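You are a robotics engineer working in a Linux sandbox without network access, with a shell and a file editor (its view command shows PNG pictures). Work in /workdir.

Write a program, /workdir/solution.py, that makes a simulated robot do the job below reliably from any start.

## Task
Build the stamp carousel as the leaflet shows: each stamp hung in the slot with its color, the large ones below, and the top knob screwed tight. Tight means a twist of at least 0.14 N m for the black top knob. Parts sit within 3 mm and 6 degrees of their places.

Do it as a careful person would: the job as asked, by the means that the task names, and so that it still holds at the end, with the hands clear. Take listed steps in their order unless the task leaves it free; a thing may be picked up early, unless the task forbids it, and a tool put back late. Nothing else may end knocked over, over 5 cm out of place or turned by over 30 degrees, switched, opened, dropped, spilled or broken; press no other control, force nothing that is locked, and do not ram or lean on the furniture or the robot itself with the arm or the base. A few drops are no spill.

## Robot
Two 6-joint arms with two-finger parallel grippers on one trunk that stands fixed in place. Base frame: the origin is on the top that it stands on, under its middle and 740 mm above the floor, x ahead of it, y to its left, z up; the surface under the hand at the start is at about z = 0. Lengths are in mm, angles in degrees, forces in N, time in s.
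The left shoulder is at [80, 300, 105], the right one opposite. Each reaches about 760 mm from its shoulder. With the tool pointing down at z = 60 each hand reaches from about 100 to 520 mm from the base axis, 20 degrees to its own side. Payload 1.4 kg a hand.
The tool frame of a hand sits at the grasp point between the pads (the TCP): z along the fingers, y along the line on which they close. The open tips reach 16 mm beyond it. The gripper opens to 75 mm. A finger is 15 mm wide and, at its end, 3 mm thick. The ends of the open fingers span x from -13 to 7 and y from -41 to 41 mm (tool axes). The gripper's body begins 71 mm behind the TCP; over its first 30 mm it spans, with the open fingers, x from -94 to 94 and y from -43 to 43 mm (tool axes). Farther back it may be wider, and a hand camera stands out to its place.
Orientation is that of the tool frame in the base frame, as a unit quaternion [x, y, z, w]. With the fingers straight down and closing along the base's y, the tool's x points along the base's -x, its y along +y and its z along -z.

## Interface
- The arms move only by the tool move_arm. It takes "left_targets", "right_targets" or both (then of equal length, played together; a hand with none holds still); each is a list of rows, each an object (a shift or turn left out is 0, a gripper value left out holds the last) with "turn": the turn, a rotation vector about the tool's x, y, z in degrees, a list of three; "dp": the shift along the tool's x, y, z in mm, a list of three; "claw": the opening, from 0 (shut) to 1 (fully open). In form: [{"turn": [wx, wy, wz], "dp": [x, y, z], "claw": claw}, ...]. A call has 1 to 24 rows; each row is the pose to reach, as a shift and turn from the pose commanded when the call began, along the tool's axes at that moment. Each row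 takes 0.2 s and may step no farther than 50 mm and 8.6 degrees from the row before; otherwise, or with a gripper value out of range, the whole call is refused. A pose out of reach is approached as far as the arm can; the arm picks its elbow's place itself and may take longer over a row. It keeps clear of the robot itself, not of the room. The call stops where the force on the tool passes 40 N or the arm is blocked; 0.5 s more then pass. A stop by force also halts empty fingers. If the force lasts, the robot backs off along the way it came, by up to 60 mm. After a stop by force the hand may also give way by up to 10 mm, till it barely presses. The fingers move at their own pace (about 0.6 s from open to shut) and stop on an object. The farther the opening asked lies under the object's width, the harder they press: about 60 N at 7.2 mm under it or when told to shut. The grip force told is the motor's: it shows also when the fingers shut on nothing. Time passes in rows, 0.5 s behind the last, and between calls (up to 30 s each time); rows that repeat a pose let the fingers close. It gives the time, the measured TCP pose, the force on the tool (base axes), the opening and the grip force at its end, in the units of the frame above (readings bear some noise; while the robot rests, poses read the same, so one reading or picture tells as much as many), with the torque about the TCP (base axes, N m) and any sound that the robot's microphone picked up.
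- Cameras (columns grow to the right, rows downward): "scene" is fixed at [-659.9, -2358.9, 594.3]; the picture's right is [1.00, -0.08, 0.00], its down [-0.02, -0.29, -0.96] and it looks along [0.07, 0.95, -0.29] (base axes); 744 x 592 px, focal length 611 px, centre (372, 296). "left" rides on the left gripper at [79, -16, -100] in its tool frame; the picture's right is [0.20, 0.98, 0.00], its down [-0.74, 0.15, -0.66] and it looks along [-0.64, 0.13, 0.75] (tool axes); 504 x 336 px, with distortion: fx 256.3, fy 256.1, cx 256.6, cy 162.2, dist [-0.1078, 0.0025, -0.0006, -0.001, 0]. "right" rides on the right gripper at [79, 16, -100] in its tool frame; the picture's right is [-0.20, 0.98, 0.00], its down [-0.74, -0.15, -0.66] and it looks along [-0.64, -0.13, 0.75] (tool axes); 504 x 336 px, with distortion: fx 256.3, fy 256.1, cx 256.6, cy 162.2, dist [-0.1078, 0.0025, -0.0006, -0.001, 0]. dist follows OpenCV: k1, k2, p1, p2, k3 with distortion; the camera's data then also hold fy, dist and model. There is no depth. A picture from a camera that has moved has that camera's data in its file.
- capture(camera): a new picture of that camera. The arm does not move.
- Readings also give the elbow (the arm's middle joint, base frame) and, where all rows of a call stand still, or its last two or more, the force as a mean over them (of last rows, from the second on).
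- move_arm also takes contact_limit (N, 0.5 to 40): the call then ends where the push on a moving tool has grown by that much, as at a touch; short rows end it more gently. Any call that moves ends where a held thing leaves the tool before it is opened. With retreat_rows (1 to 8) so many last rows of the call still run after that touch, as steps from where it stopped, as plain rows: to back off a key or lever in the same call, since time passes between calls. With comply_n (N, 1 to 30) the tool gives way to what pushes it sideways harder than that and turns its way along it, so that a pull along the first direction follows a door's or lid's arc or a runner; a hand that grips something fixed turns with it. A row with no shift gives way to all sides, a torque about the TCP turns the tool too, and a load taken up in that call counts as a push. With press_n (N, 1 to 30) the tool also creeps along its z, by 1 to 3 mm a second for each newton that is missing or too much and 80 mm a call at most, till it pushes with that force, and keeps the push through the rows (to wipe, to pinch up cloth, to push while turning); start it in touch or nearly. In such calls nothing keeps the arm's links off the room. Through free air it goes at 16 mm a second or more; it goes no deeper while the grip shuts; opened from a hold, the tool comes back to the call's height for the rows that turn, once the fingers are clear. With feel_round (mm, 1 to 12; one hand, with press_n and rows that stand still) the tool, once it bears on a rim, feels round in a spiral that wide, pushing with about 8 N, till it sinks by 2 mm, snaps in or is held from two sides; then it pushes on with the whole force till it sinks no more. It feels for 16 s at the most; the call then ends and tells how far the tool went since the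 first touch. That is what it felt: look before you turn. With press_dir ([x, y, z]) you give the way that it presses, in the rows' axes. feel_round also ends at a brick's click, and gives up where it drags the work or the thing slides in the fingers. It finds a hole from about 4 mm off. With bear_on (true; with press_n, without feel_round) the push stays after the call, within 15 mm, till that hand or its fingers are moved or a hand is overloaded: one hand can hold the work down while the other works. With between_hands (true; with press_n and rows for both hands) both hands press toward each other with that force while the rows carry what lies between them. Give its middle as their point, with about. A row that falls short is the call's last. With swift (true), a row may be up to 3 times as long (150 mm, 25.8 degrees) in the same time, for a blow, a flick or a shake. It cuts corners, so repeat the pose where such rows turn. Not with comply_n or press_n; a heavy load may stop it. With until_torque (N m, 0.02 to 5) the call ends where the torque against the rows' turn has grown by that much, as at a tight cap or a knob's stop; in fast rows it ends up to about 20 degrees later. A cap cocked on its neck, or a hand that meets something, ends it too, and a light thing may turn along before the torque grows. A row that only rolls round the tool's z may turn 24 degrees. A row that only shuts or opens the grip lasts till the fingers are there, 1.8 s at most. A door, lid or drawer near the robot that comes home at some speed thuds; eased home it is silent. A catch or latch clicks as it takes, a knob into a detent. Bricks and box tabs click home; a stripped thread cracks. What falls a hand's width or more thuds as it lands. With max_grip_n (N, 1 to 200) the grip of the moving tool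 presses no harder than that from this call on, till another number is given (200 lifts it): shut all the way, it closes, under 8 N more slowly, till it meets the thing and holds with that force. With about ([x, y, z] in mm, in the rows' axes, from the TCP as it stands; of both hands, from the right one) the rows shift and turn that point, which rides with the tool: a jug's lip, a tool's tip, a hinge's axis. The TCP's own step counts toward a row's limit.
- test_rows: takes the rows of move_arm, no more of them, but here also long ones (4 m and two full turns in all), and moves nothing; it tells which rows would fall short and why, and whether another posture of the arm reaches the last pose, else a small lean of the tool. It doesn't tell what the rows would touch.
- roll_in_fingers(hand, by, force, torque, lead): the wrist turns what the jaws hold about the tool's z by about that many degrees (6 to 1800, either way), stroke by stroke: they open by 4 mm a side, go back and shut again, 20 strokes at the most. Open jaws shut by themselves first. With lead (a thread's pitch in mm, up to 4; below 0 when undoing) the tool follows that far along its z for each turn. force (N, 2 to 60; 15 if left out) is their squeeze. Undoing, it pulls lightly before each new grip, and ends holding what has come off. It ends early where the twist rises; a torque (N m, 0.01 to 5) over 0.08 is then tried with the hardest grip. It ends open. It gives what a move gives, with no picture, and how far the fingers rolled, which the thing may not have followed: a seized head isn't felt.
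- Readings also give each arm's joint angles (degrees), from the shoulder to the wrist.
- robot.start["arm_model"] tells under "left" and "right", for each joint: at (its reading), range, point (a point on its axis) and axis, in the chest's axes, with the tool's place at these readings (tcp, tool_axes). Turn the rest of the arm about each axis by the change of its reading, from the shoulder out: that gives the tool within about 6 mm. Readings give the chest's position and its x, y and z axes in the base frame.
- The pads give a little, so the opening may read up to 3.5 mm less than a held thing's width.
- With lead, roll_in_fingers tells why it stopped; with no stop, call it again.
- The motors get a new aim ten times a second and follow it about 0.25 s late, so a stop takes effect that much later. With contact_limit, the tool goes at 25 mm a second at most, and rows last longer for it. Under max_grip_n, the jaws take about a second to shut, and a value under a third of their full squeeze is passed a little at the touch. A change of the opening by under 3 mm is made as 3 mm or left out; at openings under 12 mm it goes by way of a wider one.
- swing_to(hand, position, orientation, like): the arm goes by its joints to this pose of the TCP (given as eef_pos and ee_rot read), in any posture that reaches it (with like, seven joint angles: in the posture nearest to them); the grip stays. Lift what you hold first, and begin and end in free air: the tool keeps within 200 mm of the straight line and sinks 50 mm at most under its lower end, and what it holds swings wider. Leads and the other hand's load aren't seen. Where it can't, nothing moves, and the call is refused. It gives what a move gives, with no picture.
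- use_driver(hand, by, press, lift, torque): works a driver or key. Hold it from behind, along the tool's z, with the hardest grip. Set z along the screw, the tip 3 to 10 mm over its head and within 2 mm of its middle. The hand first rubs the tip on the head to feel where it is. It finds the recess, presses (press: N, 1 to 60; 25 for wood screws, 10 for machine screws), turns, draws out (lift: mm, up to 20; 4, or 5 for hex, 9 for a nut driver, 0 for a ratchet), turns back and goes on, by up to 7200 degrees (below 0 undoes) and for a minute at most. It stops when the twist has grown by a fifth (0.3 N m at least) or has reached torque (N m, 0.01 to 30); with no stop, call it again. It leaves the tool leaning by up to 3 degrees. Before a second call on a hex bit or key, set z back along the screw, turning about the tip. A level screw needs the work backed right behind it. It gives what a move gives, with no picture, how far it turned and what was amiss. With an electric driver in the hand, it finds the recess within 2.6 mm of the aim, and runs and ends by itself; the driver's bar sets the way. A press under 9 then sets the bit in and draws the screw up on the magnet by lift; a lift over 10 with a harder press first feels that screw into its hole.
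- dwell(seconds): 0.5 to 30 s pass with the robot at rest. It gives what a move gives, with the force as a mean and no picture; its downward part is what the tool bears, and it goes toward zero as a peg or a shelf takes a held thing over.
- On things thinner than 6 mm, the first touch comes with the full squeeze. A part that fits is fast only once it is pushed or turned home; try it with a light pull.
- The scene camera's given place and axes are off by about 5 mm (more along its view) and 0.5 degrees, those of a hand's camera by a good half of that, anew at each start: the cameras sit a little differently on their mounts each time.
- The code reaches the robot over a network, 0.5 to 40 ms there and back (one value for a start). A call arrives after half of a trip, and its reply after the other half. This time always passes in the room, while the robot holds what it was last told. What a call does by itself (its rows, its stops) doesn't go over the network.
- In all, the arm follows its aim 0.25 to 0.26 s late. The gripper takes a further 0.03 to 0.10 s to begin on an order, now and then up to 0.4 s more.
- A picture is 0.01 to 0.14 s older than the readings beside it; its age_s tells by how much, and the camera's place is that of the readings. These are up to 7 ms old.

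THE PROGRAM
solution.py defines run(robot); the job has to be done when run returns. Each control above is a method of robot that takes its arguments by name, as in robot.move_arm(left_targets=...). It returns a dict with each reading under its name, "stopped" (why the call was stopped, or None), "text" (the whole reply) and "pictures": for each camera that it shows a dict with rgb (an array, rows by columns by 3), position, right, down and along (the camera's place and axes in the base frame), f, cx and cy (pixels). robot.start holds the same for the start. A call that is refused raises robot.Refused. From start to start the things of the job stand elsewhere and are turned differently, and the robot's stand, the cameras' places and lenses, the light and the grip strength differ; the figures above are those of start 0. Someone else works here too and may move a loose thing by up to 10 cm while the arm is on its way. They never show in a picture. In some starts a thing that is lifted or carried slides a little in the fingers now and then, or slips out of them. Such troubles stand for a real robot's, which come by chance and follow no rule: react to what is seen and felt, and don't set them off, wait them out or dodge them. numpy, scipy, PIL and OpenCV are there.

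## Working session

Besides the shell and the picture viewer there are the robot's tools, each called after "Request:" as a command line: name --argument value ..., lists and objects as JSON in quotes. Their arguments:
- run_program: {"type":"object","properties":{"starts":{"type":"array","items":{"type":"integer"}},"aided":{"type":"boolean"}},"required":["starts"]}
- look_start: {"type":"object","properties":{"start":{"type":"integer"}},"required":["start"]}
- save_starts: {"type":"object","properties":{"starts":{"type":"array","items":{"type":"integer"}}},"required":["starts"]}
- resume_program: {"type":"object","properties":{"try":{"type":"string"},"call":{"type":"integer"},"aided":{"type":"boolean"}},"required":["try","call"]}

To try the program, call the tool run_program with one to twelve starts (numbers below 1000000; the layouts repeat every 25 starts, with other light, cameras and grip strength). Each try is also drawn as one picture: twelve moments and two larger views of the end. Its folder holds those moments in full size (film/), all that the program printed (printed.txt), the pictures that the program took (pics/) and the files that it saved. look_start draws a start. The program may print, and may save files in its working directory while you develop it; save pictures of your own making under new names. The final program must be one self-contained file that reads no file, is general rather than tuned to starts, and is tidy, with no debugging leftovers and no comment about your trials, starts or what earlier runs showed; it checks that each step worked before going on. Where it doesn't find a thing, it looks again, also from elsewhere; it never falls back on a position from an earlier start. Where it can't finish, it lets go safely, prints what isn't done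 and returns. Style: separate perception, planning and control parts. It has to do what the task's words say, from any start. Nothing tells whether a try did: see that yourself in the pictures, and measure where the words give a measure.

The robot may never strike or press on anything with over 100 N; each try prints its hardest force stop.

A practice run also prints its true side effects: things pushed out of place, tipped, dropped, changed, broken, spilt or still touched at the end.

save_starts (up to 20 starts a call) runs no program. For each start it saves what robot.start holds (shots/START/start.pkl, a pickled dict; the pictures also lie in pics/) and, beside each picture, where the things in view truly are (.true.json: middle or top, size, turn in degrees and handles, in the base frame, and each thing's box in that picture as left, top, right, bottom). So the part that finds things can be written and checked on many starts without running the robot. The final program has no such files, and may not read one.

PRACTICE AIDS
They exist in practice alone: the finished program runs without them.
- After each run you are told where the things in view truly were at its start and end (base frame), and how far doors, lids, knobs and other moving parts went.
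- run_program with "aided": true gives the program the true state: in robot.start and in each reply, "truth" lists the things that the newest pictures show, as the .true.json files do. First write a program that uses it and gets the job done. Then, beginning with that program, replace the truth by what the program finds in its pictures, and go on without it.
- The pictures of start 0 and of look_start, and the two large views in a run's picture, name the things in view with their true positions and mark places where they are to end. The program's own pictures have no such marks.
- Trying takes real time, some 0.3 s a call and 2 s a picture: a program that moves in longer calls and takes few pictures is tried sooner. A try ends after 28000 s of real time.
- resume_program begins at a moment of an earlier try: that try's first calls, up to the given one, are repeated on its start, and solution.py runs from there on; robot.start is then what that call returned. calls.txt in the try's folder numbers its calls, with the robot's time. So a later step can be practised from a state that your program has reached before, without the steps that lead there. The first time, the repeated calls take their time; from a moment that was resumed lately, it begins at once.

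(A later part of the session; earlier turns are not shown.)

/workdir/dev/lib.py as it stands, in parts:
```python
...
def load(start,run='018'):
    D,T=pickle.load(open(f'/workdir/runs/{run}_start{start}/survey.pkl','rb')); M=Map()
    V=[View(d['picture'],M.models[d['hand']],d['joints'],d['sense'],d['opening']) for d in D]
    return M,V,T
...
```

```bash
cd /workdir/dev && cat hung.py; ls ../runs/086_start910 ../runs/086_start910/film; tail -5 ../runs/086_start910/calls.txt | cut -c1-300; ls ../runs/086_start910/pics | tail -4
```

```text
import sys,glob,json,numpy as np,cv2
def tiles(run,post,w=88):
    calls=[l.split() for l in open(run+'/calls.txt') if l[0].isdigit()]
    P=[]
    for f in sorted(glob.glob(run+'/pics/*.json'),key=lambda f:int(f.split('/')[-1].split('_')[0])):
        n,h=f.split('/')[-1][:-5].split('_'); 
        if h=='scene' or int(n)==0: continue
        j=json.load(open(f)); R=np.array([j['right'],j['down'],j['along']]).T; s=1 if h=='left' else -1
        M=np.array([[0.2*s,.98,0],[-.74,.15*s,-.66],[-.64,.13*s,.75]]).T; T=R@M.T
        P.append(dict(n=int(n),f=f[:-5]+'.png',j=j,R=R,C=np.array(j['position']),tcp=np.array(j['position'])-T@[79,-16*s,-100]))
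    out=[]
    for a,b in zip(P,P[1:]):
        r=np.linalg.norm(a['tcp'][:2]-post); z=a['tcp'][2]
        kind='L' if 52<r<92 and 85<z<125 else 'S' if 35<r<72 and 160<z<200 else None
        if kind and b['n']-a['n']>=5 and np.linalg.norm(b['C'][:2]-post)<300:
            d=(a['tcp'][:2]-post)/r; X=np.r_[post+d*(70 if kind=='L' else 52),68 if kind=='L' else 148]; p=b['R'].T@(X-b['C'])
            if p[2]<40: continue
            u=p[:2]/p[2]; u=u*(1-.1078*u@u)*b['j']['f']+[b['j']['cx'],b['j']['cy']]; s=w/(95*b['j']['f']/p[2])
            up=b['R'].T@[0,0,1.]; v=up[:2]-p[:2]/p[2]*up[2]; ang=np.degrees(np.arctan2(v[0],-v[1]))
            A=cv2.getRotationMatrix2D(tuple(u),ang,s); A[:,2]+=np.array([w/2,w/2])-u
            im=cv2.warpAffine(cv2.imread(b['f']),A,(w,w),flags=cv2.INTER_AREA); im=np.clip(im*(200/max(np.percentile(im,90),60)),0,255).astype(np.uint8)
            cv2.putText(im,str(b['n']),(1,9),0,.32,(0,255,255),1); out.append(im)
    return out
if __name__=='__main__':
    rows=[]; w=100
    for a in sys.argv[2:]:
        s,x,y=a.split(','); t=tiles(f'/workdir/runs/{sys.argv[1]}_start{s}',np.array([float(x),float(y)]),w); print(s,len(t)); t=t[-18:]
        h=np.zeros((w,30,3),np.uint8); cv2.putText(h,s,(0,50),0,.45,(255,255,255),1); rows.append(np.hstack([h]+t+[np.zeros((w,w,3),np.uint8)]*(18-len(t))))
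    cv2.imwrite('/tmp/m.png',np.vstack(rows))
../runs/086_start910:
calls.txt
film
film.png
pics
printed.txt
solution.py

../runs/086_start910/film:
00_0s.png
01_56s.png
02_96s.png
03_189s.png
04_306s.png
05_477s.png
06_660s.png
07_907s.png
08_1122s.png
09_1384s.png
10_1619s.png
11_1900s.png
936 1894.6 s move_arm
937 1895.3 s move_arm
938 1896.2 s move_arm
939 1897.8 s move_arm
940 1900.2 s move_arm
984_left.json
984_left.png
992_left.json
992_left.png
```

```bash
cd /workdir/dev && python3 hung.py 086 910,333,144 911,332,-159 912,335,141 913,335,42 914,335,40 915,333,141 916,335,40 917,335,-58 918,335,41 919,335,-60 920,335,43 921,334,-160 | tr '\n' ' '
cat > last.py <<'E'
import sys,glob,cv2,numpy as np
ims=[]
for run in sorted(glob.glob(f'/workdir/runs/{sys.argv[1]}_start*')):
    f=sorted(glob.glob(run+'/pics/*.png'),key=lambda f:int(f.split('/')[-1].split('_')[0]))[-1]
    im=cv2.rotate(cv2.imread(f),cv2.ROTATE_180)[:, 60:444]; im=cv2.resize(im,(320,280),interpolation=cv2.INTER_AREA); cv2.putText(im,run[-3:],(2,14),0,.5,(0,255,255)); ims.append(im)
while len(ims)%4: ims.append(0*ims[0])
cv2.imwrite('/tmp/l.png',np.vstack([np.hstack(ims[i:i+4]) for i in range(0,len(ims),4)]))
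E
python3 last.py 086
```

```text
910 13 911 15 912 16 913 17 914 17 915 13 916 17 917 17 918 19 919 20 920 16 921 12 
```

View /tmp/m.png

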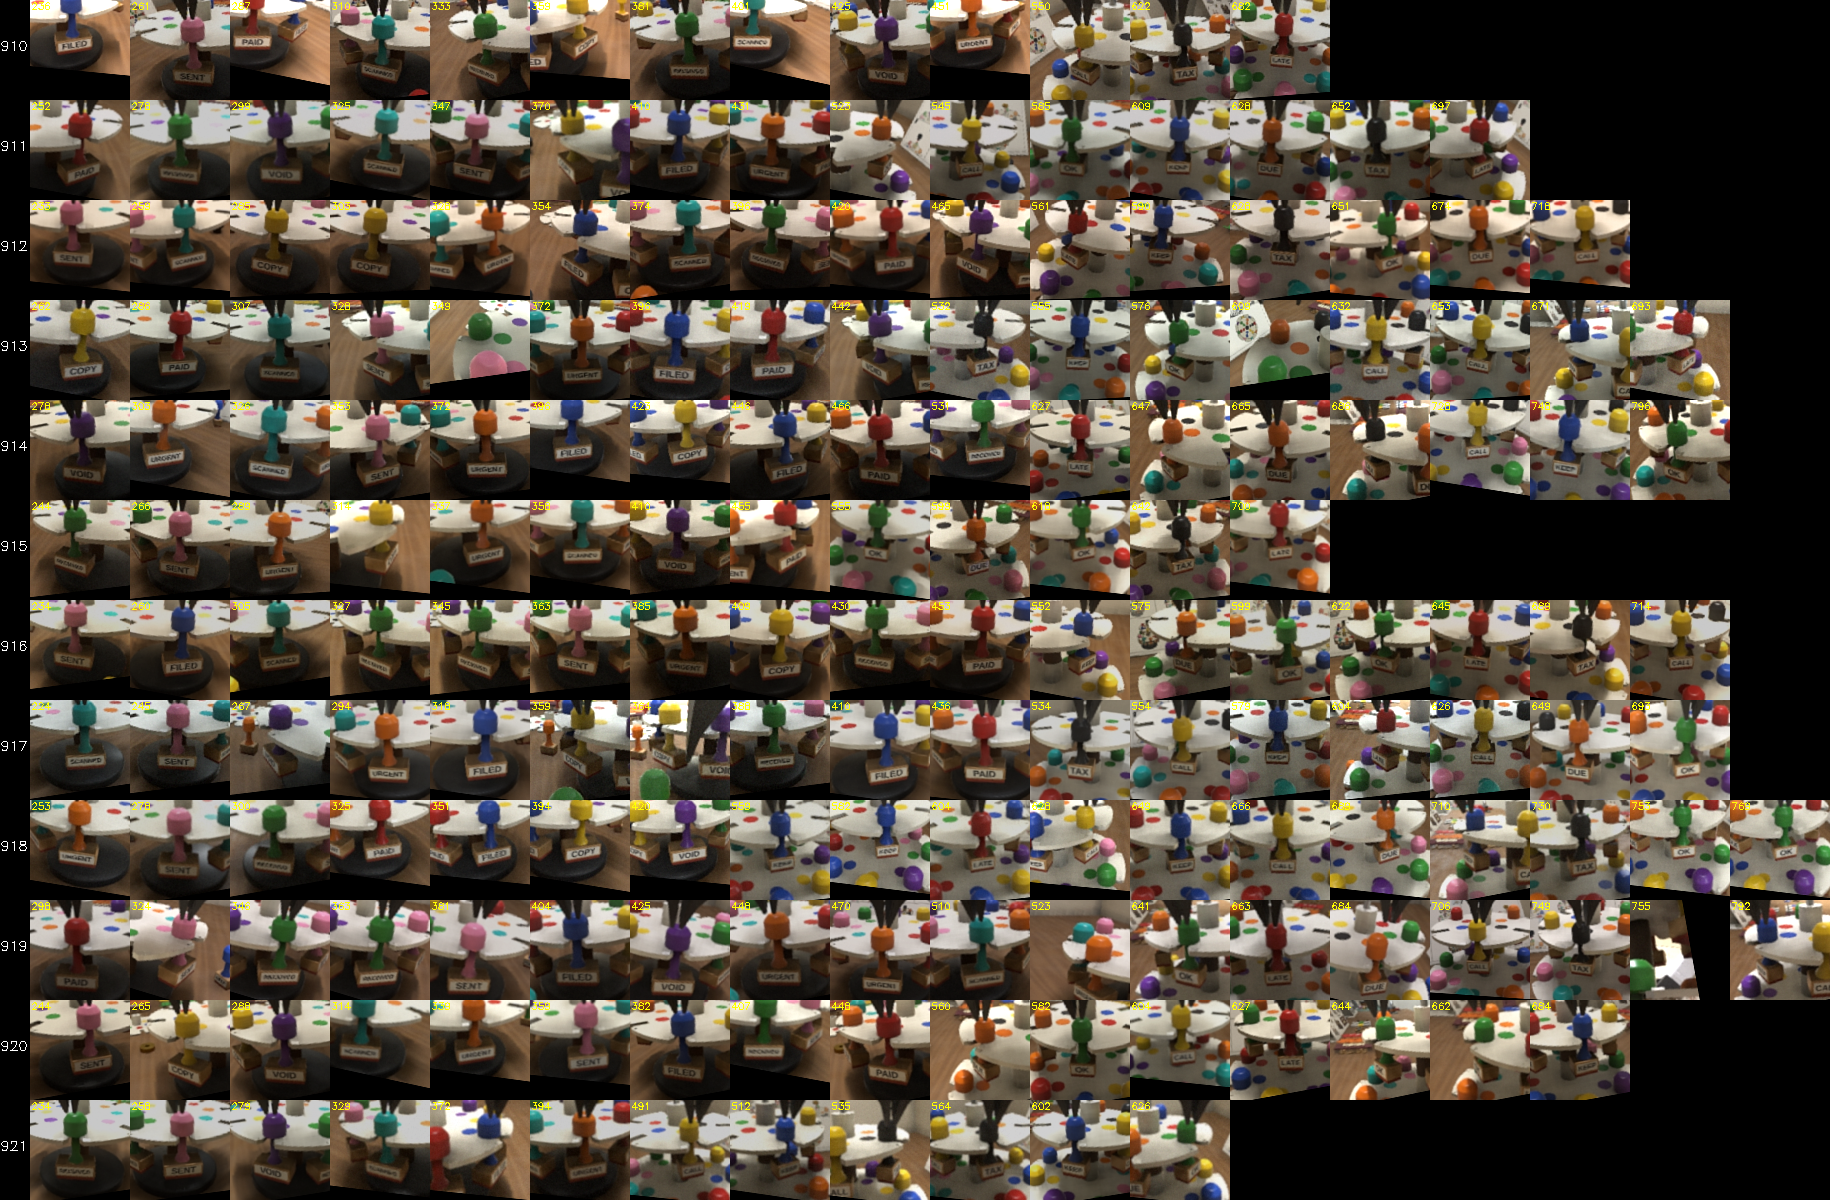

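View /tmp/l.png

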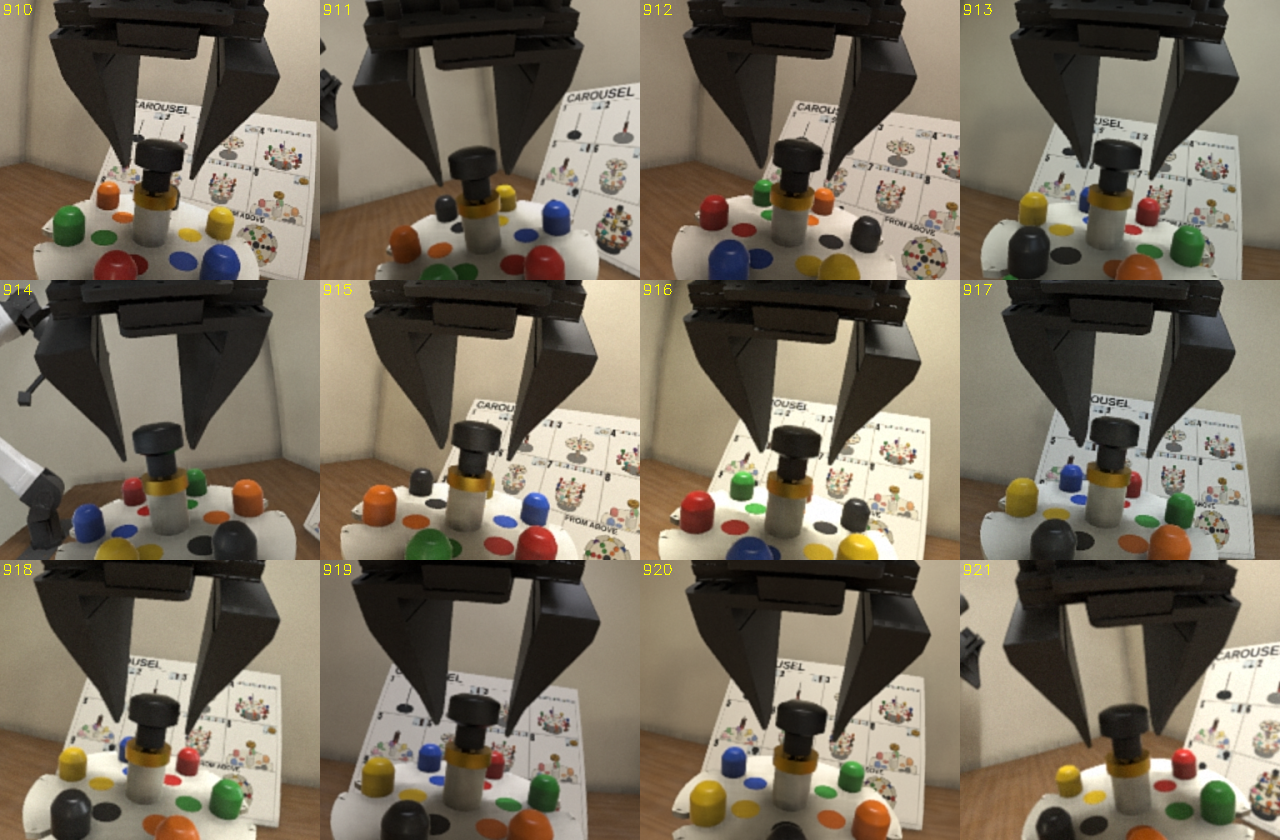

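```bash
cd /workdir/dev && cat > rim.py <<'E'
# rim.py RUN start,postx,posty,heading,L|S ... : the last pictures that look at that slot from outside
import sys,glob,json,numpy as np,cv2
rows=[]; w=130
for a in sys.argv[2:]:
    s,x,y,kind,lo,hi=a.split(','); post=np.array([float(x),float(y)]); out=[]
    for f in sorted(glob.glob(f'/workdir/runs/{sys.argv[1]}_start{s}/pics/*.json'),key=lambda f:int(f.split('/')[-1].split('_')[0])):
        n,h=f.split('/')[-1][:-5].split('_')
        if h=='scene' or not int(lo)<=int(n)<=int(hi): continue
        j=json.load(open(f)); R=np.array([j['right'],j['down'],j['along']]).T; C=np.array(j['position']); sg=1 if h=='left' else -1
        M=np.array([[0.2*sg,.98,0],[-.74,.15*sg,-.66],[-.64,.13*sg,.75]]).T; tcp=C-R@M.T@[79,-16*sg,-100]
        r=np.linalg.norm(tcp[:2]-post); z0=68 if kind=='L' else 148
        if not (r<150 and z0+52<tcp[2]<z0+125 and 100<np.linalg.norm(C[:2]-post)<300): continue
        d=(C[:2]-post)/np.linalg.norm(C[:2]-post); p=R.T@(np.r_[post+d*(70 if kind=='L' else 52),z0]-C)
        if p[2]<40: continue
        u=p[:2]/p[2]; u=u*(1-.1078*u@u)*j['f']+[j['cx'],j['cy']]; up=R.T@[0,0,1.]; v=up[:2]-p[:2]/p[2]*up[2]
        A=cv2.getRotationMatrix2D(tuple(u),np.degrees(np.arctan2(v[0],-v[1])),w/(130*j['f']/p[2])); A[:,2]+=np.array([w/2,w/2])-u
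        im=cv2.warpAffine(cv2.imread(f[:-5]+'.png'),A,(w,w),flags=cv2.INTER_AREA); im=np.clip(im*(200/max(np.percentile(im,90),60)),0,255).astype(np.uint8)
        cv2.putText(im,f'{s}/{n}',(1,9),0,.35,(0,255,255),1); out.append(im)
    out=out[-9:]; rows.append(np.hstack(out+[np.zeros((w,w,3),np.uint8)]*(9-len(out))))
cv2.imwrite('/tmp/r.png',np.vstack(rows))
E
python3 rim.py 086 915,333,141,S,640,760 918,335,41,L,400,490
```

```text
(no output)
```

View /tmp/r.png

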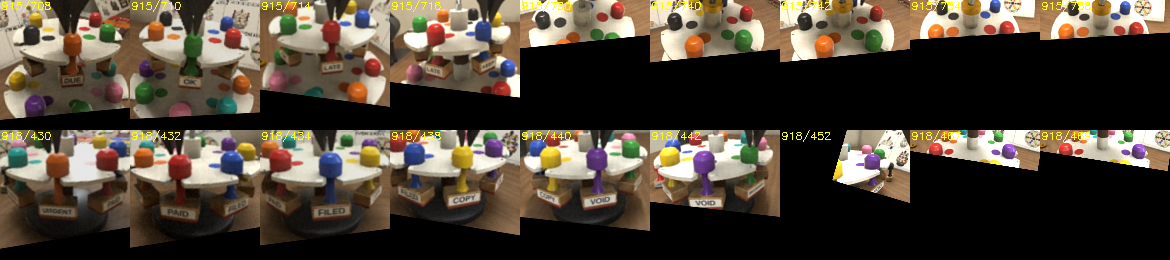

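Request:
run_program --starts '[922,923,924,925,926,927,928,929,930,931,932,934]' --aided false

```text
start 922: the program ran to its end; ended at 2139 s after 1013 calls; force stops 0; side effects: none; picture: runs/087_start922/film.png
truly, at the start (base frame, mm): long wooden sleeve middle [491.0, 51.0, 33.0], turned -157.0 degrees; large stamp wheel middle [450.0, 475.0, 15.0], turned -70.0 degrees; large blue stamp middle [292.0, 466.0, 32.0], turned -36.0 degrees; large yellow stamp middle [286.0, 585.0, 32.0], turned -124.0 degrees; large purple stamp middle [217.0, 455.0, 32.0], turned -14.0 degrees; large green stamp middle [295.0, 359.0, 32.0], turned 84.0 degrees; large pink stamp middle [238.0, 526.0, 32.0], turned 14.0 degrees; large orange stamp middle [24.0, 443.0, 32.0], turned 106.0 degrees; short wooden sleeve middle [305.0, 118.0, 23.0], turned 164.0 degrees; small stamp wheel middle [363.0, -8.0, 15.0], turned 178.0 degrees; small black stamp middle [142.0, 171.0, 29.0], turned -150.0 degrees; small orange stamp middle [501.0, 285.0, 29.0], turned -116.0 degrees; small green stamp middle [154.0, 374.0, 29.0], turned 96.0 degrees; small blue stamp middle [445.0, 263.0, 29.0], turned 71.0 degrees; small yellow stamp middle [451.0, 105.0, 29.0], turned -142.0 degrees; brass collar middle [260.0, -35.0, 4.0], turned -92.0 degrees
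truly, at the end (base frame, mm): long wooden sleeve middle [335.0, 241.0, 51.0], turned -153.0 degrees; large stamp wheel middle [335.0, 241.0, 98.0], turned -134.0 degrees; large red stamp middle [288.0, 191.0, 75.0], turned -44.0 degrees; large blue stamp middle [336.0, 172.0, 75.0], turned 0.0 degrees; large yellow stamp middle [385.0, 192.0, 75.0], turned 46.0 degrees; large purple stamp middle [405.0, 242.0, 75.0], turned 89.0 degrees; large teal stamp middle [285.0, 288.0, 75.0], turned -132.0 degrees; large orange stamp middle [265.0, 240.0, 75.0], turned -87.0 degrees; short wooden sleeve middle [335.0, 241.0, 136.0], turned 116.0 degrees; small stamp wheel middle [334.0, 241.0, 173.0], turned 152.0 degrees; small black stamp middle [288.0, 266.0, 153.0], turned -118.0 degrees; small orange stamp middle [291.0, 214.0, 153.0], turned -59.0 degrees; small green stamp middle [336.0, 190.0, 153.0], turned 2.0 degrees; small red stamp middle [379.0, 217.0, 153.0], turned 62.0 degrees; small blue stamp middle [378.0, 268.0, 153.0], turned 122.0 degrees; small yellow stamp middle [332.0, 292.0, 153.0], turned -178.0 degrees
Trying again: the large red stamp is not where it was.
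Trying again: the large teal stamp is not where it was.
Trying again: the large pink stamp faces another way.
Trying again: the large pink stamp faces another way.
Trying again: the large orange stamp is not where it was.
Trying again: the large orange stamp is not where it was.
Trying again: the large orange stamp is not where it was.
Trying again: the large orange stamp is not where it was.
Trying again: the large orange stamp is not where it was.
Trying again: the large orange stamp is not where it was.
The carousel is built and its knob is tight.

start 923: the program ran to its end; ended at 2031 s after 1024 calls; force stops 0; side effects: none; picture: runs/087_start923/film.png
truly, at the start (base frame, mm): long wooden sleeve middle [325.0, -161.0, 33.0], turned -18.0 degrees; large stamp wheel middle [457.0, 261.0, 15.0], turned -84.0 degrees; large blue stamp middle [356.0, 117.0, 32.0], turned 155.0 degrees; large yellow stamp middle [450.0, -81.0, 32.0], turned -155.0 degrees; large purple stamp middle [414.0, 422.0, 32.0], turned 74.0 degrees; large pink stamp middle [196.0, 376.0, 32.0], turned 35.0 degrees; large teal stamp middle [142.0, 43.0, 32.0], turned 125.0 degrees; large orange stamp middle [251.0, 344.0, 32.0], turned 94.0 degrees; small stamp wheel middle [447.0, -251.0, 15.0], turned -74.0 degrees; small black stamp middle [61.0, -68.0, 29.0], turned -130.0 degrees; small orange stamp middle [247.0, -140.0, 29.0], turned -107.0 degrees; small green stamp middle [327.0, -103.0, 29.0], turned 136.0 degrees; small red stamp middle [476.0, -2.0, 29.0], turned 100.0 degrees; small blue stamp middle [446.0, 55.0, 29.0], turned -3.0 degrees; small yellow stamp middle [219.0, -272.0, 29.0], turned -47.0 degrees; black top knob middle [211.0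, 86.0, 15.0], turned 33.0 degrees
truly, at the end (base frame, mm): long wooden sleeve middle [335.0, -9.0, 51.0], turned -52.0 degrees; large stamp wheel middle [334.0, -9.0, 98.0], turned 99.0 degrees; large red stamp middle [324.0, 61.0, 75.0], turned -172.0 degrees; large blue stamp middle [278.0, 31.0, 75.0], turned -126.0 degrees; large yellow stamp middle [266.0, -21.0, 75.0], turned -79.0 degrees; large purple stamp middle [294.0, -65.0, 75.0], turned -35.0 degrees; large green stamp middle [344.0, -77.0, 75.0], turned 10.0 degrees; large pink stamp middle [391.0, -49.0, 75.0], turned 54.0 degrees; large teal stamp middle [403.0, 2.0, 75.0], turned 99.0 degrees; small stamp wheel middle [335.0, -8.0, 173.0], turned 8.0 degrees; small black stamp middle [385.0, -1.0, 153.0], turned 97.0 degrees; small orange stamp middle [356.0, 40.0, 153.0], turned 160.0 degrees; small green stamp middle [303.0, 32.0, 153.0], turned -142.0 degrees; small red stamp middle [284.0, -14.0, 153.0], turned -82.0 degrees; small blue stamp middle [315.0, -55.0, 153.0], turned -23.0 degrees; small yellow stamp middle [366.0, -50.0, 153.0], turned 38.0 degrees
The carousel is built and its knob is tight.

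start 924: the program ran to its end; ended at 1764 s after 879 calls; force stops 0; side effects: none; picture: runs/087_start924/film.png
truly, at the start (base frame, mm): long wooden sleeve middle [382.0, 246.0, 33.0], turned -86.0 degrees; large stamp wheel middle [394.0, 557.0, 15.0], turned -18.0 degrees; large red stamp middle [434.0, 393.0, 32.0], turned -128.0 degrees; large blue stamp middle [229.0, 484.0, 32.0], turned -66.0 degrees; large yellow stamp middle [470.0, 324.0, 32.0], turned 176.0 degrees; large purple stamp middle [420.0, 778.0, 32.0], turned 54.0 degrees; large green stamp middle [116.0, 714.0, 32.0], turned 110.0 degrees; large pink stamp middle [104.0, 488.0, 32.0], turned -68.0 degrees; large orange stamp middle [226.0, 693.0, 32.0], turned 104.0 degrees; short wooden sleeve middle [231.0, 139.0, 23.0], turned 125.0 degrees; small stamp wheel middle [433.0, 64.0, 15.0], turned -20.0 degrees; small black stamp middle [253.0, 84.0, 29.0], turned -24.0 degrees; small orange stamp middle [176.0, 114.0, 29.0], turned -105.0 degrees; small green stamp middle [216.0, 386.0, 29.0], turned -35.0 degrees; small red stamp middle [362.0, 199.0, 29.0], turned 129.0 degrees; small blue stamp middle [203.0, -11.0, 29.0], turned -32.0 degrees
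truly, at the end (base frame, mm): large stamp wheel middle [333.0, 341.0, 98.0], turned 58.0 degrees; large blue stamp middle [318.0, 408.0, 75.0], turned -166.0 degrees; large yellow stamp middle [274.0, 377.0, 75.0], turned -120.0 degrees; large purple stamp middle [266.0, 324.0, 75.0], turned -76.0 degrees; large green stamp middle [297.0, 282.0, 75.0], turned -32.0 degrees; large pink stamp middle [350.0, 273.0, 75.0], turned 13.0 degrees; large teal stamp middle [392.0, 306.0, 75.0], turned 58.0 degrees; large orange stamp middle [400.0, 356.0, 75.0], turned 103.0 degrees; short wooden sleeve middle [333.0, 341.0, 136.0], turned 126.0 degrees; small stamp wheel middle [333.0, 341.0, 173.0], turned -175.0 degrees; small black stamp middle [282.0, 337.0, 153.0], turned -84.0 degrees; small orange stamp middle [312.0, 294.0, 153.0], turned -25.0 degrees; small green stamp middle [363.0, 299.0, 153.0], turned 35.0 degrees; small red stamp middle [384.0, 346.0, 153.0], turned 94.0 degrees; small blue stamp middle [354.0, 387.0, 153.0], turned 155.0 degrees; small yellow stamp middle [303.0, 382.0, 153.0], turned -144.0 degrees
The carousel is built and its knob is tight.

start 925: the program ran to its end; ended at 1781 s after 890 calls; force stops 0; side effects: none; picture: runs/087_start925/film.png
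truly, at the start (base frame, mm): long wooden sleeve middle [277.0, -287.0, 33.0], turned -9.0 degrees; large stamp wheel middle [438.0, 73.0, 15.0], turned -72.0 degrees; large red stamp middle [288.0, -59.0, 32.0], turned 160.0 degrees; large blue stamp middle [84.0, 126.0, 32.0], turned -72.0 degrees; large purple stamp middle [283.0, 103.0, 32.0], turned -103.0 degrees; large green stamp middle [375.0, 272.0, 32.0], turned -136.0 degrees; large pink stamp middle [245.0, 157.0, 32.0], turned -7.0 degrees; large teal stamp middle [219.0, -104.0, 32.0], turned 171.0 degrees; large orange stamp middle [161.0, 132.0, 32.0], turned -164.0 degrees; short wooden sleeve middle [456.0, -121.0, 23.0], turned 109.0 degrees; small stamp wheel middle [419.0, -390.0, 15.0], turned 91.0 degrees; small black stamp middle [218.0, -483.0, 29.0], turned -131.0 degrees; small orange stamp middle [378.0, -497.0, 29.0], turned -32.0 degrees; small red stamp middle [228.0, -353.0, 29.0], turned -9.0 degrees; small blue stamp middle [469.0, -272.0, 29.0], turned 21.0 degrees; small yellow stamp middle [181.0, -372.0, 29.0], turned 177.0 degrees
truly, at the end (base frame, mm): long wooden sleeve middle [334.0, -160.0, 51.0], turned -8.0 degrees; large stamp wheel middle [334.0, -160.0, 98.0], turned 83.0 degrees; large red stamp middle [343.0, -91.0, 75.0], turned 173.0 degrees; large blue stamp middle [291.0, -106.0, 75.0], turned -142.0 degrees; large yellow stamp middle [265.0, -151.0, 75.0], turned -95.0 degrees; large purple stamp middle [279.0, -203.0, 75.0], turned -51.0 degrees; large green stamp middle [325.0, -229.0, 75.0], turned -8.0 degrees; large pink stamp middle [377.0, -215.0, 75.0], turned 39.0 degrees; large teal stamp middle [402.0, -169.0, 75.0], turned 85.0 degrees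; large orange stamp middle [389.0, -117.0, 75.0], turned 128.0 degrees; short wooden sleeve middle [334.0, -160.0, 136.0], turned 121.0 degrees; small stamp wheel middle [334.0, -161.0, 173.0], turned 66.0 degrees; small black stamp middle [355.0, -114.0, 153.0], turned 156.0 degrees; small orange stamp middle [303.0, -120.0, 153.0], turned -145.0 degrees; small green stamp middle [282.0, -166.0, 153.0], turned -84.0 degrees; small red stamp middle [312.0, -207.0, 153.0], turned -22.0 degrees
The carousel is built and its knob is tight.

start 926: the program ran to its end; ended at 2091 s after 1044 calls; force stops 0; side effects: none; picture: runs/087_start926/film.png
truly, at the start (base frame, mm): long wooden sleeve middle [399.0, 21.0, 33.0], turned 35.0 degrees; large stamp wheel middle [395.0, 345.0, 15.0], turned -85.0 degrees; large red stamp middle [121.0, 417.0, 32.0], turned 127.0 degrees; large blue stamp middle [361.0, 571.0, 32.0], turned -74.0 degrees; large yellow stamp middle [280.0, -64.0, 32.0], turned 68.0 degrees; large purple stamp middle [234.0, 300.0, 32.0], turned -46.0 degrees; large pink stamp middle [375.0, 504.0, 32.0], turned 77.0 degrees; large teal stamp middle [216.0, -74.0, 32.0], turned 139.0 degrees; large orange stamp middle [131.0, 175.0, 32.0], turned -74.0 degrees; short wooden sleeve middle [491.0, 216.0, 23.0], turned 70.0 degrees; small stamp wheel middle [402.0, -100.0, 15.0], turned -17.0 degrees; small black stamp middle [68.0, 127.0, 29.0], turned -157.0 degrees; small orange stamp middle [106.0, -112.0, 29.0], turned -84.0 degrees; small green stamp middle [241.0, 98.0, 29.0], turned 117.0 degrees; small red stamp middle [244.0, -3.0, 29.0], turned -15.0 degrees; small blue stamp middle [288.0, 36.0, 29.0],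 turned -68.0 degrees
truly, at the end (base frame, mm): long wooden sleeve middle [334.0, 140.0, 51.0], turned -148.0 degrees; large stamp wheel middle [335.0, 141.0, 98.0], turned 36.0 degrees; large blue stamp middle [346.0, 209.0, 75.0], turned 171.0 degrees; large yellow stamp middle [294.0, 196.0, 75.0], turned -144.0 degrees; large purple stamp middle [265.0, 153.0, 75.0], turned -98.0 degrees; large green stamp middle [277.0, 100.0, 75.0], turned -54.0 degrees; large pink stamp middle [323.0, 72.0, 75.0], turned -7.0 degrees; large teal stamp middle [375.0, 84.0, 75.0], turned 36.0 degrees; large orange stamp middle [403.0, 129.0, 75.0], turned 81.0 degrees; small stamp wheel middle [334.0, 140.0, 173.0], turned 95.0 degrees; small black stamp middle [330.0, 191.0, 153.0], turned -176.0 degrees; small orange stamp middle [288.0, 163.0, 153.0], turned -117.0 degrees; small green stamp middle [292.0, 111.0, 153.0], turned -55.0 degrees; small red stamp middle [339.0, 89.0, 153.0], turned 2.0 degrees; small blue stamp middle [380.0, 118.0, 153.0], turned 67.0 degrees; brass collar middle [335.0, 141.0, 192.0], turned 117.0 degrees
Trying again: stopped in row 6 (right hand): the held thing left the tool; the commanded pose is now the measured one.
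Trying again: the long sleeve is not where it was.
Trying again: the fingers missed the collar.
Trying again: the collar is not where it was.
The carousel is built and its knob is tight.

start 927: the program ran to its end; ended at 2094 s after 1044 calls; force stops 0; side effects: none; picture: runs/087_start927/film.png
truly, at the start (base frame, mm): long wooden sleeve middle [476.0, -91.0, 33.0], turned -72.0 degrees; large stamp wheel middle [418.0, 87.0, 15.0], turned -61.0 degrees; large red stamp middle [202.0, 120.0, 32.0], turned -40.0 degrees; large blue stamp middle [287.0, 244.0, 32.0], turned -133.0 degrees; large yellow stamp middle [193.0, 195.0, 32.0], turned 139.0 degrees; large purple stamp middle [360.0, 257.0, 32.0], turned 30.0 degrees; large green stamp middle [148.0, -178.0, 32.0], turned 78.0 degrees; large pink stamp middle [66.0, 70.0, 32.0], turned 80.0 degrees; large orange stamp middle [248.0, -6.0, 32.0], turned -179.0 degrees; short wooden sleeve middle [306.0, -420.0, 23.0], turned 98.0 degrees; small stamp wheel middle [450.0, -395.0, 15.0], turned -70.0 degrees; small black stamp middle [303.0, -279.0, 29.0], turned 1.0 degrees; small orange stamp middle [217.0, -438.0, 29.0], turned -146.0 degrees; small green stamp middle [379.0, -275.0, 29.0], turned -148.0 degrees; small red stamp middle [432.0, -105.0, 29.0], turned 9.0 degrees; small blue stamp middle [258.0, -523.0, 29.0], turned 25.0 degrees
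truly, at the end (base frame, mm): long wooden sleeve middle [334.0, -159.0, 51.0], turned -57.0 degrees; large stamp wheel middle [333.0, -159.0, 98.0], turned 43.0 degrees; large blue stamp middle [336.0, -89.0, 75.0], turned 177.0 degrees; large yellow stamp middle [287.0, -109.0, 75.0], turned -135.0 degrees; large purple stamp middle [264.0, -156.0, 75.0], turned -92.0 degrees; large green stamp middle [282.0, -207.0, 75.0], turned -46.0 degrees; large pink stamp middle [331.0, -230.0, 75.0], turned -1.0 degrees; large teal stamp middle [381.0, -210.0, 75.0], turned 44.0 degrees; large orange stamp middle [403.0, -163.0, 75.0], turned 88.0 degrees; short wooden sleeve middle [334.0, -160.0, 136.0], turned 129.0 degrees; small stamp wheel middle [334.0, -159.0, 173.0], turned -138.0 degrees; small black stamp middle [297.0, -194.0, 153.0], turned -48.0 degrees; small orange stamp middle [345.0, -209.0, 153.0], turned 14.0 degrees; small green stamp middle [384.0, -175.0, 153.0], turned 71.0 degrees; small red stamp middle [372.0, -124.0, 153.0], turned 133.0 degrees; small blue stamp middle [323.0, -109.0, 153.0], turned -167.0 degrees
Trying again: the fingers did not get round the large wheel.
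The carousel is built and its knob is tight.

start 928: the program ran to its end; ended at 2008 s after 1089 calls; force stops 0; side effects: none; picture: runs/087_start928/film.png
truly, at the start (base frame, mm): long wooden sleeve middle [462.0, 149.0, 33.0], turned 68.0 degrees; large stamp wheel middle [424.0, 380.0, 15.0], turned -82.0 degrees; large red stamp middle [135.0, 217.0, 32.0], turned 7.0 degrees; large blue stamp middle [204.0, 440.0, 32.0], turned 66.0 degrees; large green stamp middle [164.0, 152.0, 32.0], turned 4.0 degrees; large pink stamp middle [274.0, 565.0, 32.0], turned 101.0 degrees; large teal stamp middle [214.0, 81.0, 32.0], turned -81.0 degrees; large orange stamp middle [183.0, 330.0, 32.0], turned 102.0 degrees; small stamp wheel middle [415.0, -24.0, 15.0], turned 82.0 degrees; small black stamp middle [245.0, -122.0, 29.0], turned 37.0 degrees; small orange stamp middle [315.0, -164.0, 29.0], turned 161.0 degrees; small green stamp middle [110.0, -44.0, 29.0], turned -28.0 degrees; small red stamp middle [150.0, 23.0, 29.0], turned -152.0 degrees; small blue stamp middle [416.0, -177.0, 29.0], turned 11.0 degrees; small yellow stamp middle [453.0, 237.0, 29.0], turned -151.0 degrees; binder front cover middle [465.0, -296.0, 16.0], turned 0.0 degrees
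truly, at the end (base frame, mm): long wooden sleeve middle [334.0, 142.0, 51.0], turned 101.0 degrees; large stamp wheel middle [334.0, 142.0, 98.0], turned 171.0 degrees; large red stamp middle [266.0, 153.0, 75.0], turned -98.0 degrees; large blue stamp middle [278.0, 102.0, 75.0], turned -55.0 degrees; large yellow stamp middle [322.0, 73.0, 75.0], turned -7.0 degrees; large purple stamp middle [375.0, 84.0, 75.0], turned 35.0 degrees; large green stamp middle [403.0, 130.0, 75.0], turned 78.0 degrees; large pink stamp middle [391.0, 182.0, 75.0], turned 124.0 degrees; large orange stamp middle [292.0, 198.0, 75.0], turned -144.0 degrees; short wooden sleeve middle [334.0, 142.0, 136.0], turned -120.0 degrees; small stamp wheel middle [334.0, 142.0, 173.0], turned 156.0 degrees; small black stamp middle [286.0, 164.0, 153.0], turned -113.0 degrees; small orange stamp middle [292.0, 112.0, 153.0], turned -53.0 degrees; small green stamp middle [340.0, 92.0, 153.0], turned 5.0 degrees; small red stamp middle [380.0, 121.0, 153.0], turned 68.0 degrees; small blue stamp middle [375.0, 174.0, 153.0], turned 123.0 degrees
Trying again: the small blue stamp faces another way.
The carousel is built and its knob is tight.

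start 929: the program ran to its end; ended at 2248 s after 1052 calls; force stops 0; side effects: none; picture: runs/087_start929/film.png
truly, at the start (base frame, mm): long wooden sleeve middle [462.0, -169.0, 33.0], turned 41.0 degrees; large stamp wheel middle [421.0, 36.0, 15.0], turned 179.0 degrees; large red stamp middle [288.0, -16.0, 32.0], turned -158.0 degrees; large blue stamp middle [205.0, 187.0, 32.0], turned 130.0 degrees; large yellow stamp middle [472.0, 219.0, 32.0], turned 43.0 degrees; large purple stamp middle [203.0, -147.0, 32.0], turned -19.0 degrees; large pink stamp middle [370.0, 310.0, 32.0], turned 166.0 degrees; large teal stamp middle [196.0, 100.0, 32.0], turned 152.0 degrees; large orange stamp middle [160.0, 270.0, 32.0], turned 92.0 degrees; short wooden sleeve middle [244.0, -234.0, 23.0], turned -19.0 degrees; small stamp wheel middle [402.0, -424.0, 15.0], turned 90.0 degrees; small black stamp middle [208.0, -412.0, 29.0], turned 29.0 degrees; small orange stamp middle [195.0, -229.0, 29.0], turned 113.0 degrees; small green stamp middle [170.0, -367.0, 29.0], turned 18.0 degrees; small blue stamp middle [227.0, -331.0, 29.0], turned 176.0 degrees; small yellow stamp middle [400.0, -309.0, 29.0], turned -18.0 degrees
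truly, at the end (base frame, mm): long wooden sleeve middle [333.0, -160.0, 51.0], turned 0.0 degrees; large stamp wheel middle [333.0, -161.0, 98.0], turned -41.0 degrees; large red stamp middle [386.0, -206.0, 75.0], turned 50.0 degrees; large blue stamp middle [402.0, -157.0, 75.0], turned 94.0 degrees; large yellow stamp middle [380.0, -109.0, 75.0], turned 139.0 degrees; large purple stamp middle [328.0, -92.0, 75.0], turned -177.0 degrees; large green stamp middle [282.0, -115.0, 75.0], turned -131.0 degrees; large pink stamp middle [264.0, -165.0, 75.0], turned -86.0 degrees; large teal stamp middle [288.0, -214.0, 75.0], turned -41.0 degrees; large orange stamp middle [338.0, -230.0, 75.0], turned 4.0 degrees; short wooden sleeve middle [333.0, -161.0, 136.0], turned -43.0 degrees; small stamp wheel middle [332.0, -161.0, 173.0], turned 4.0 degrees; small black stamp middle [383.0, -156.0, 153.0], turned 93.0 degrees; small orange stamp middle [354.0, -114.0, 153.0], turned 154.0 degrees; small green stamp middle [304.0, -117.0, 153.0], turned -145.0 degrees; small red stamp middle [280.0, -163.0, 153.0], turned -85.0 degrees
Trying again: stopped in row 5 (left hand): the held thing left the tool; the commanded pose is now the measured one.
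Trying again: the knob is not where it was.
The carousel is built and its knob is tight.

start 930: the program ran to its end; ended at 1964 s after 987 calls; force stops 0; side effects: none; picture: runs/087_start930/film.png
truly, at the start (base frame, mm): long wooden sleeve middle [170.0, -74.0, 33.0], turned -162.0 degrees; large stamp wheel middle [433.0, 225.0, 15.0], turned -92.0 degrees; large red stamp middle [183.0, 35.0, 32.0], turned -171.0 degrees; large blue stamp middle [11.0, 94.0, 32.0], turned -118.0 degrees; large yellow stamp middle [353.0, 85.0, 32.0], turned -11.0 degrees; large purple stamp middle [257.0, 192.0, 32.0], turned -160.0 degrees; large teal stamp middle [118.0, 137.0, 32.0], turned -50.0 degrees; large orange stamp middle [255.0, 103.0, 32.0], turned 157.0 degrees; short wooden sleeve middle [238.0, -109.0, 23.0], turned -112.0 degrees; small stamp wheel middle [419.0, -278.0, 15.0], turned -95.0 degrees; small black stamp middle [332.0, -133.0, 29.0], turned -37.0 degrees; small orange stamp middle [271.0, -167.0, 29.0], turned 105.0 degrees; small green stamp middle [139.0, -149.0, 29.0], turned -114.0 degrees; small red stamp middle [85.0, -140.0, 29.0], turned 107.0 degrees; small blue stamp middle [453.0, 31.0, 29.0], turned -171.0 degrees; brass collar middle [473.0, -118.0, 4.0], turned 1.0 degrees
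truly, at the end (base frame, mm): large stamp wheel middle [334.0, -10.0, 98.0], turned -119.0 degrees; large red stamp middle [300.0, -70.0, 75.0], turned -28.0 degrees; large blue stamp middle [353.0, -77.0, 75.0], turned 15.0 degrees; large yellow stamp middle [394.0, -43.0, 75.0], turned 61.0 degrees; large purple stamp middle [400.0, 9.0, 75.0], turned 107.0 degrees; large green stamp middle [367.0, 51.0, 75.0], turned 151.0 degrees; large pink stamp middle [315.0, 57.0, 75.0], turned -163.0 degrees; large teal stamp middle [273.0, 24.0, 75.0], turned -118.0 degrees; large orange stamp middle [267.0, -29.0, 75.0], turned -72.0 degrees; small stamp wheel middle [334.0, -10.0, 173.0], turned -128.0 degrees; small black stamp middle [302.0, -50.0, 153.0], turned -38.0 degrees; small orange stamp middle [353.0, -57.0, 153.0], turned 22.0 degrees; small green stamp middle [386.0, -16.0, 153.0], turned 84.0 degrees; small red stamp middle [364.0, 31.0, 153.0], turned 142.0 degrees; small blue stamp middle [313.0, 38.0, 153.0], turned -160.0 degrees; small yellow stamp middle [281.0, -3.0, 153.0], turned -97.0 degrees
The carousel is built and its knob is tight.

start 931: the program ran to its end; ended at 1790 s after 905 calls; force stops 0; side effects: none; picture: runs/087_start931/film.png
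truly, at the start (base frame, mm): long wooden sleeve middle [389.0, -147.0, 33.0], turned -24.0 degrees; large stamp wheel middle [454.0, 260.0, 15.0], turned -80.0 degrees; large red stamp middle [286.0, 144.0, 32.0], turned 24.0 degrees; large blue stamp middle [277.0, 347.0, 32.0], turned 88.0 degrees; large yellow stamp middle [214.0, 419.0, 32.0], turned -128.0 degrees; large purple stamp middle [188.0, 199.0, 32.0], turned 134.0 degrees; large green stamp middle [417.0, 412.0, 32.0], turned 13.0 degrees; large pink stamp middle [180.0, 258.0, 32.0], turned 84.0 degrees; large orange stamp middle [215.0, 81.0, 32.0], turned -63.0 degrees; short wooden sleeve middle [460.0, 92.0, 23.0], turned 71.0 degrees; small stamp wheel middle [454.0, -294.0, 15.0], turned -5.0 degrees; small black stamp middle [226.0, -165.0, 29.0], turned 141.0 degrees; small orange stamp middle [486.0, -47.0, 29.0], turned -144.0 degrees; small green stamp middle [140.0, -298.0, 29.0], turned -172.0 degrees; small red stamp middle [279.0, -108.0, 29.0], turned 112.0 degrees; small yellow stamp middle [340.0, -104.0, 29.0], turned -54.0 degrees
truly, at the end (base frame, mm): long wooden sleeve middle [335.0, -7.0, 51.0], turned -10.0 degrees; large stamp wheel middle [335.0, -7.0, 98.0], turned -51.0 degrees; large red stamp middle [379.0, -61.0, 75.0], turned 38.0 degrees; large blue stamp middle [405.0, -15.0, 75.0], turned 84.0 degrees; large yellow stamp middle [389.0, 37.0, 75.0], turned 130.0 degrees; large purple stamp middle [343.0, 62.0, 75.0], turned 174.0 degrees; large green stamp middle [291.0, 46.0, 75.0], turned -141.0 degrees; large pink stamp middle [267.0, -1.0, 75.0], turned -96.0 degrees; large teal stamp middle [282.0, -51.0, 75.0], turned -50.0 degrees; large orange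 stamp middle [329.0, -76.0, 75.0], turned -6.0 degrees; short wooden sleeve middle [335.0, -7.0, 136.0], turned 48.0 degrees; small stamp wheel middle [335.0, -8.0, 173.0], turned 97.0 degrees; small black stamp middle [330.0, 43.0, 153.0], turned -174.0 degrees; small orange stamp middle [289.0, 14.0, 153.0], turned -114.0 degrees; small green stamp middle [294.0, -37.0, 153.0], turned -53.0 degrees; small red stamp middle [342.0, -58.0, 153.0], turned 5.0 degrees
Trying again: the small yellow stamp faces another way.
The carousel is built and its knob is tight.

start 932: the program ran to its end; ended at 3072 s after 1283 calls; force stops 0; side effects: none; picture: runs/087_start932/film.png
truly, at the start (base frame, mm): long wooden sleeve middle [513.0, 421.0, 33.0], turned 117.0 degrees; large stamp wheel middle [407.0, 865.0, 15.0], turned 88.0 degrees; large red stamp middle [365.0, 667.0, 32.0], turned -15.0 degrees; large blue stamp middle [156.0, 401.0, 32.0], turned 75.0 degrees; large yellow stamp middle [218.0, 611.0, 32.0], turned -89.0 degrees; large purple stamp middle [67.0, 616.0, 32.0], turned 124.0 degrees; large green stamp middle [72.0, 744.0, 32.0], turned -13.0 degrees; large pink stamp middle [285.0, 593.0, 32.0], turned -148.0 degrees; large teal stamp middle [365.0, 540.0, 32.0], turned -120.0 degrees; large orange stamp middle [215.0, 475.0, 32.0], turned 100.0 degrees; short wooden sleeve middle [431.0, 680.0, 23.0], turned -49.0 degrees; small stamp wheel middle [328.0, 275.0, 15.0], turned -89.0 degrees; small black stamp middle [153.0, 179.0, 29.0], turned -65.0 degrees; small orange stamp middle [359.0, 140.0, 29.0], turned -162.0 degrees; small green stamp middle [190.0, 319.0, 29.0], turned -11.0 degrees; small red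 stamp middle [510.0, 377.0, 29.0], turned 81.0 degrees
truly, at the end (base frame, mm): large stamp wheel middle [330.0, 440.0, 98.0], turned -105.0 degrees; large red stamp middle [313.0, 373.0, 75.0], turned -15.0 degrees; large blue stamp middle [144.0, 312.0, 16.0], turned -100.0 degrees; large yellow stamp middle [396.0, 423.0, 75.0], turned 77.0 degrees; large teal stamp middle [263.0, 459.0, 75.0], turned -103.0 degrees; large orange stamp middle [269.0, 406.0, 75.0], turned -58.0 degrees; small stamp wheel middle [329.0, 441.0, 173.0], turned 77.0 degrees; small orange stamp middle [292.0, 476.0, 153.0], turned -133.0 degrees; small green stamp middle [280.0, 426.0, 153.0], turned -73.0 degrees; small red stamp middle [318.0, 391.0, 153.0], turned -13.0 degrees; small blue stamp middle [366.0, 406.0, 153.0], turned 45.0 degrees; small yellow stamp middle [378.0, 457.0, 153.0], turned 108.0 degrees; brass collar middle [329.0, 441.0, 192.0], turned 177.0 degrees; black top knob middle [330.0, 441.0, 212.0], turned 69.0 degrees; binder back board middle [325.0, -326.0, 41.0], turned -90.0 degrees; carousel foot middle [330.0, 441.0, 104.0], turned -97.0 degrees
d come too near the robot's body.
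Trying again: the hand would come too near the robot's body.
Trying again: the hand would come too near the robot's body.
Trying again: the hand would come too near the robot's body.
Trying again: the hand would come too near the robot's body.
Trying again: the hand would come too near the robot's body.
Trying again: row 20 (row 20: the arm would meet the robot's body; short by 6.0 mm and 2.0 degrees).
Trying again: row 20 (row 20: the arm would meet the robot's body; short by 7.0 mm and 2.0 degrees).
Trying again: row 20 (row 20: the arm would meet the robot's body; short by 5.0 mm and 2.0 degrees).
Trying again: row 20 (row 20: the arm would meet the robot's body; short by 7.0 mm and 2.0 degrees).
Trying again: row 20 (row 20: the arm would meet the robot's body; short by 8.0 mm and 2.0 degrees).
Trying again: row 18 (row 18: the arm would meet the robot's body; short by 8.0 mm and 4.0 degrees).
Trying again: row 20 (row 20: the arm would meet the robot's body; short by 10.0 mm and 3.0 degrees).
Trying again: row 20 (row 20: the arm would meet the robot's body; short by 9.0 mm and 2.0 degrees).
Trying again: row 20 (row 20: the arm would meet the robot's body; short by 6.0 mm and 2.0 degrees).
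Trying again: row 20 (row 20: the arm would meet the robot's body; short by 8.0 mm and 2.0 degrees).
Trying again: row 20 (row 20: the arm would meet the robot's body; short by 8.0 mm and 3.0 degrees).
Trying again: row 20 (row 20: the arm would meet the robot's body; short by 6.0 mm and 2.0 degrees).
Trying again: row 20 (row 20: the arm would meet the robot's body; short by 6.0 mm and 2.0 degrees).
Trying again: row 20 (row 20: the arm would meet the robot's body; short by 8.0 mm and 2.0 degrees).
Trying again: row 20 (row 20: the arm would meet the robot's body; short by 6.0 mm and 2.0 degrees).
Trying again: row 20 (row 20: the arm would meet the robot's body; short by 6.0 mm and 2.0 degrees).
Trying again: row 20 (row 20: the arm would meet the robot's body; short by 6.0 mm and 2.0 degrees).
Trying again: row 20 (row 20: the arm would meet the robot's body; short by 7.0 mm and 2.0 degrees).
Trying again: row 20 (row 20: the arm would meet the robot's body; short by 8.0 mm and 2.0 degrees).
Trying again: row 20 (row 20: the arm would meet the robot's body; short by 6.0 mm and 2.0 degrees).
Trying again: row 20 (row 20: the arm would meet the robot's body; short by 7.0 mm and 2.0 degrees).
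Not done: large blue stamp not fitted.

start 934: the program ran to its end; ended at 1850 s after 910 calls; force stops 0; side effects: none; picture: runs/087_start934/film.png
truly, at the start (base frame, mm): long wooden sleeve middle [463.0, 63.0, 33.0], turned -177.0 degrees; large stamp wheel middle [411.0, 439.0, 15.0], turned -10.0 degrees; large red stamp middle [449.0, 238.0, 32.0], turned 23.0 degrees; large blue stamp middle [203.0, 539.0, 32.0], turned 123.0 degrees; large yellow stamp middle [248.0, -16.0, 32.0], turned -12.0 degrees; large purple stamp middle [79.0, 426.0, 32.0], turned -159.0 degrees; large green stamp middle [180.0, 175.0, 32.0], turned 136.0 degrees; large teal stamp middle [310.0, 275.0, 32.0], turned 110.0 degrees; large orange stamp middle [174.0, 270.0, 32.0], turned 80.0 degrees; short wooden sleeve middle [378.0, 50.0, 23.0], turned 96.0 degrees; small stamp wheel middle [429.0, -57.0, 15.0], turned 89.0 degrees; small black stamp middle [371.0, -194.0, 29.0], turned 82.0 degrees; small orange stamp middle [205.0, -220.0, 29.0], turned 44.0 degrees; small green stamp middle [52.0, -83.0, 29.0], turned 123.0 degrees; small red stamp middle [183.0, -84.0, 29.0], turned 157.0 degrees; small blue stamp middle [274.0, -143.0, 29.0], turned -118.0 degrees
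truly, at the end (base frame, mm): long wooden sleeve middle [334.0, 141.0, 51.0], turned 175.0 degrees; large stamp wheel middle [334.0, 141.0, 98.0], turned -176.0 degrees; large red stamp middle [265.0, 137.0, 75.0], turned -86.0 degrees; large blue stamp middle [289.0, 88.0, 75.0], turned -40.0 degrees; large yellow stamp middle [339.0, 72.0, 75.0], turned 4.0 degrees; large teal stamp middle [329.0, 210.0, 75.0], turned -176.0 degrees; large orange stamp middle [282.0, 187.0, 75.0], turned -131.0 degrees; small stamp wheel middle [335.0, 141.0, 173.0], turned -83.0 degrees; small black stamp middle [342.0, 90.0, 153.0], turned 8.0 degrees; small orange stamp middle [382.0, 121.0, 153.0], turned 68.0 degrees; small red stamp middle [329.0, 192.0, 153.0], turned -173.0 degrees; small blue stamp middle [288.0, 161.0, 153.0], turned -112.0 degrees; small yellow stamp middle [294.0, 111.0, 153.0], turned -53.0 degrees; brass collar middle [335.0, 141.0, 192.0], turned 169.0 degrees; black top knob middle [335.0, 141.0, 212.0], turned -17.0 degrees; yellow tab card middle [297.0, -382.0, 14.0], turned 0.0 degrees
The carousel is built and its knob is tight.
```

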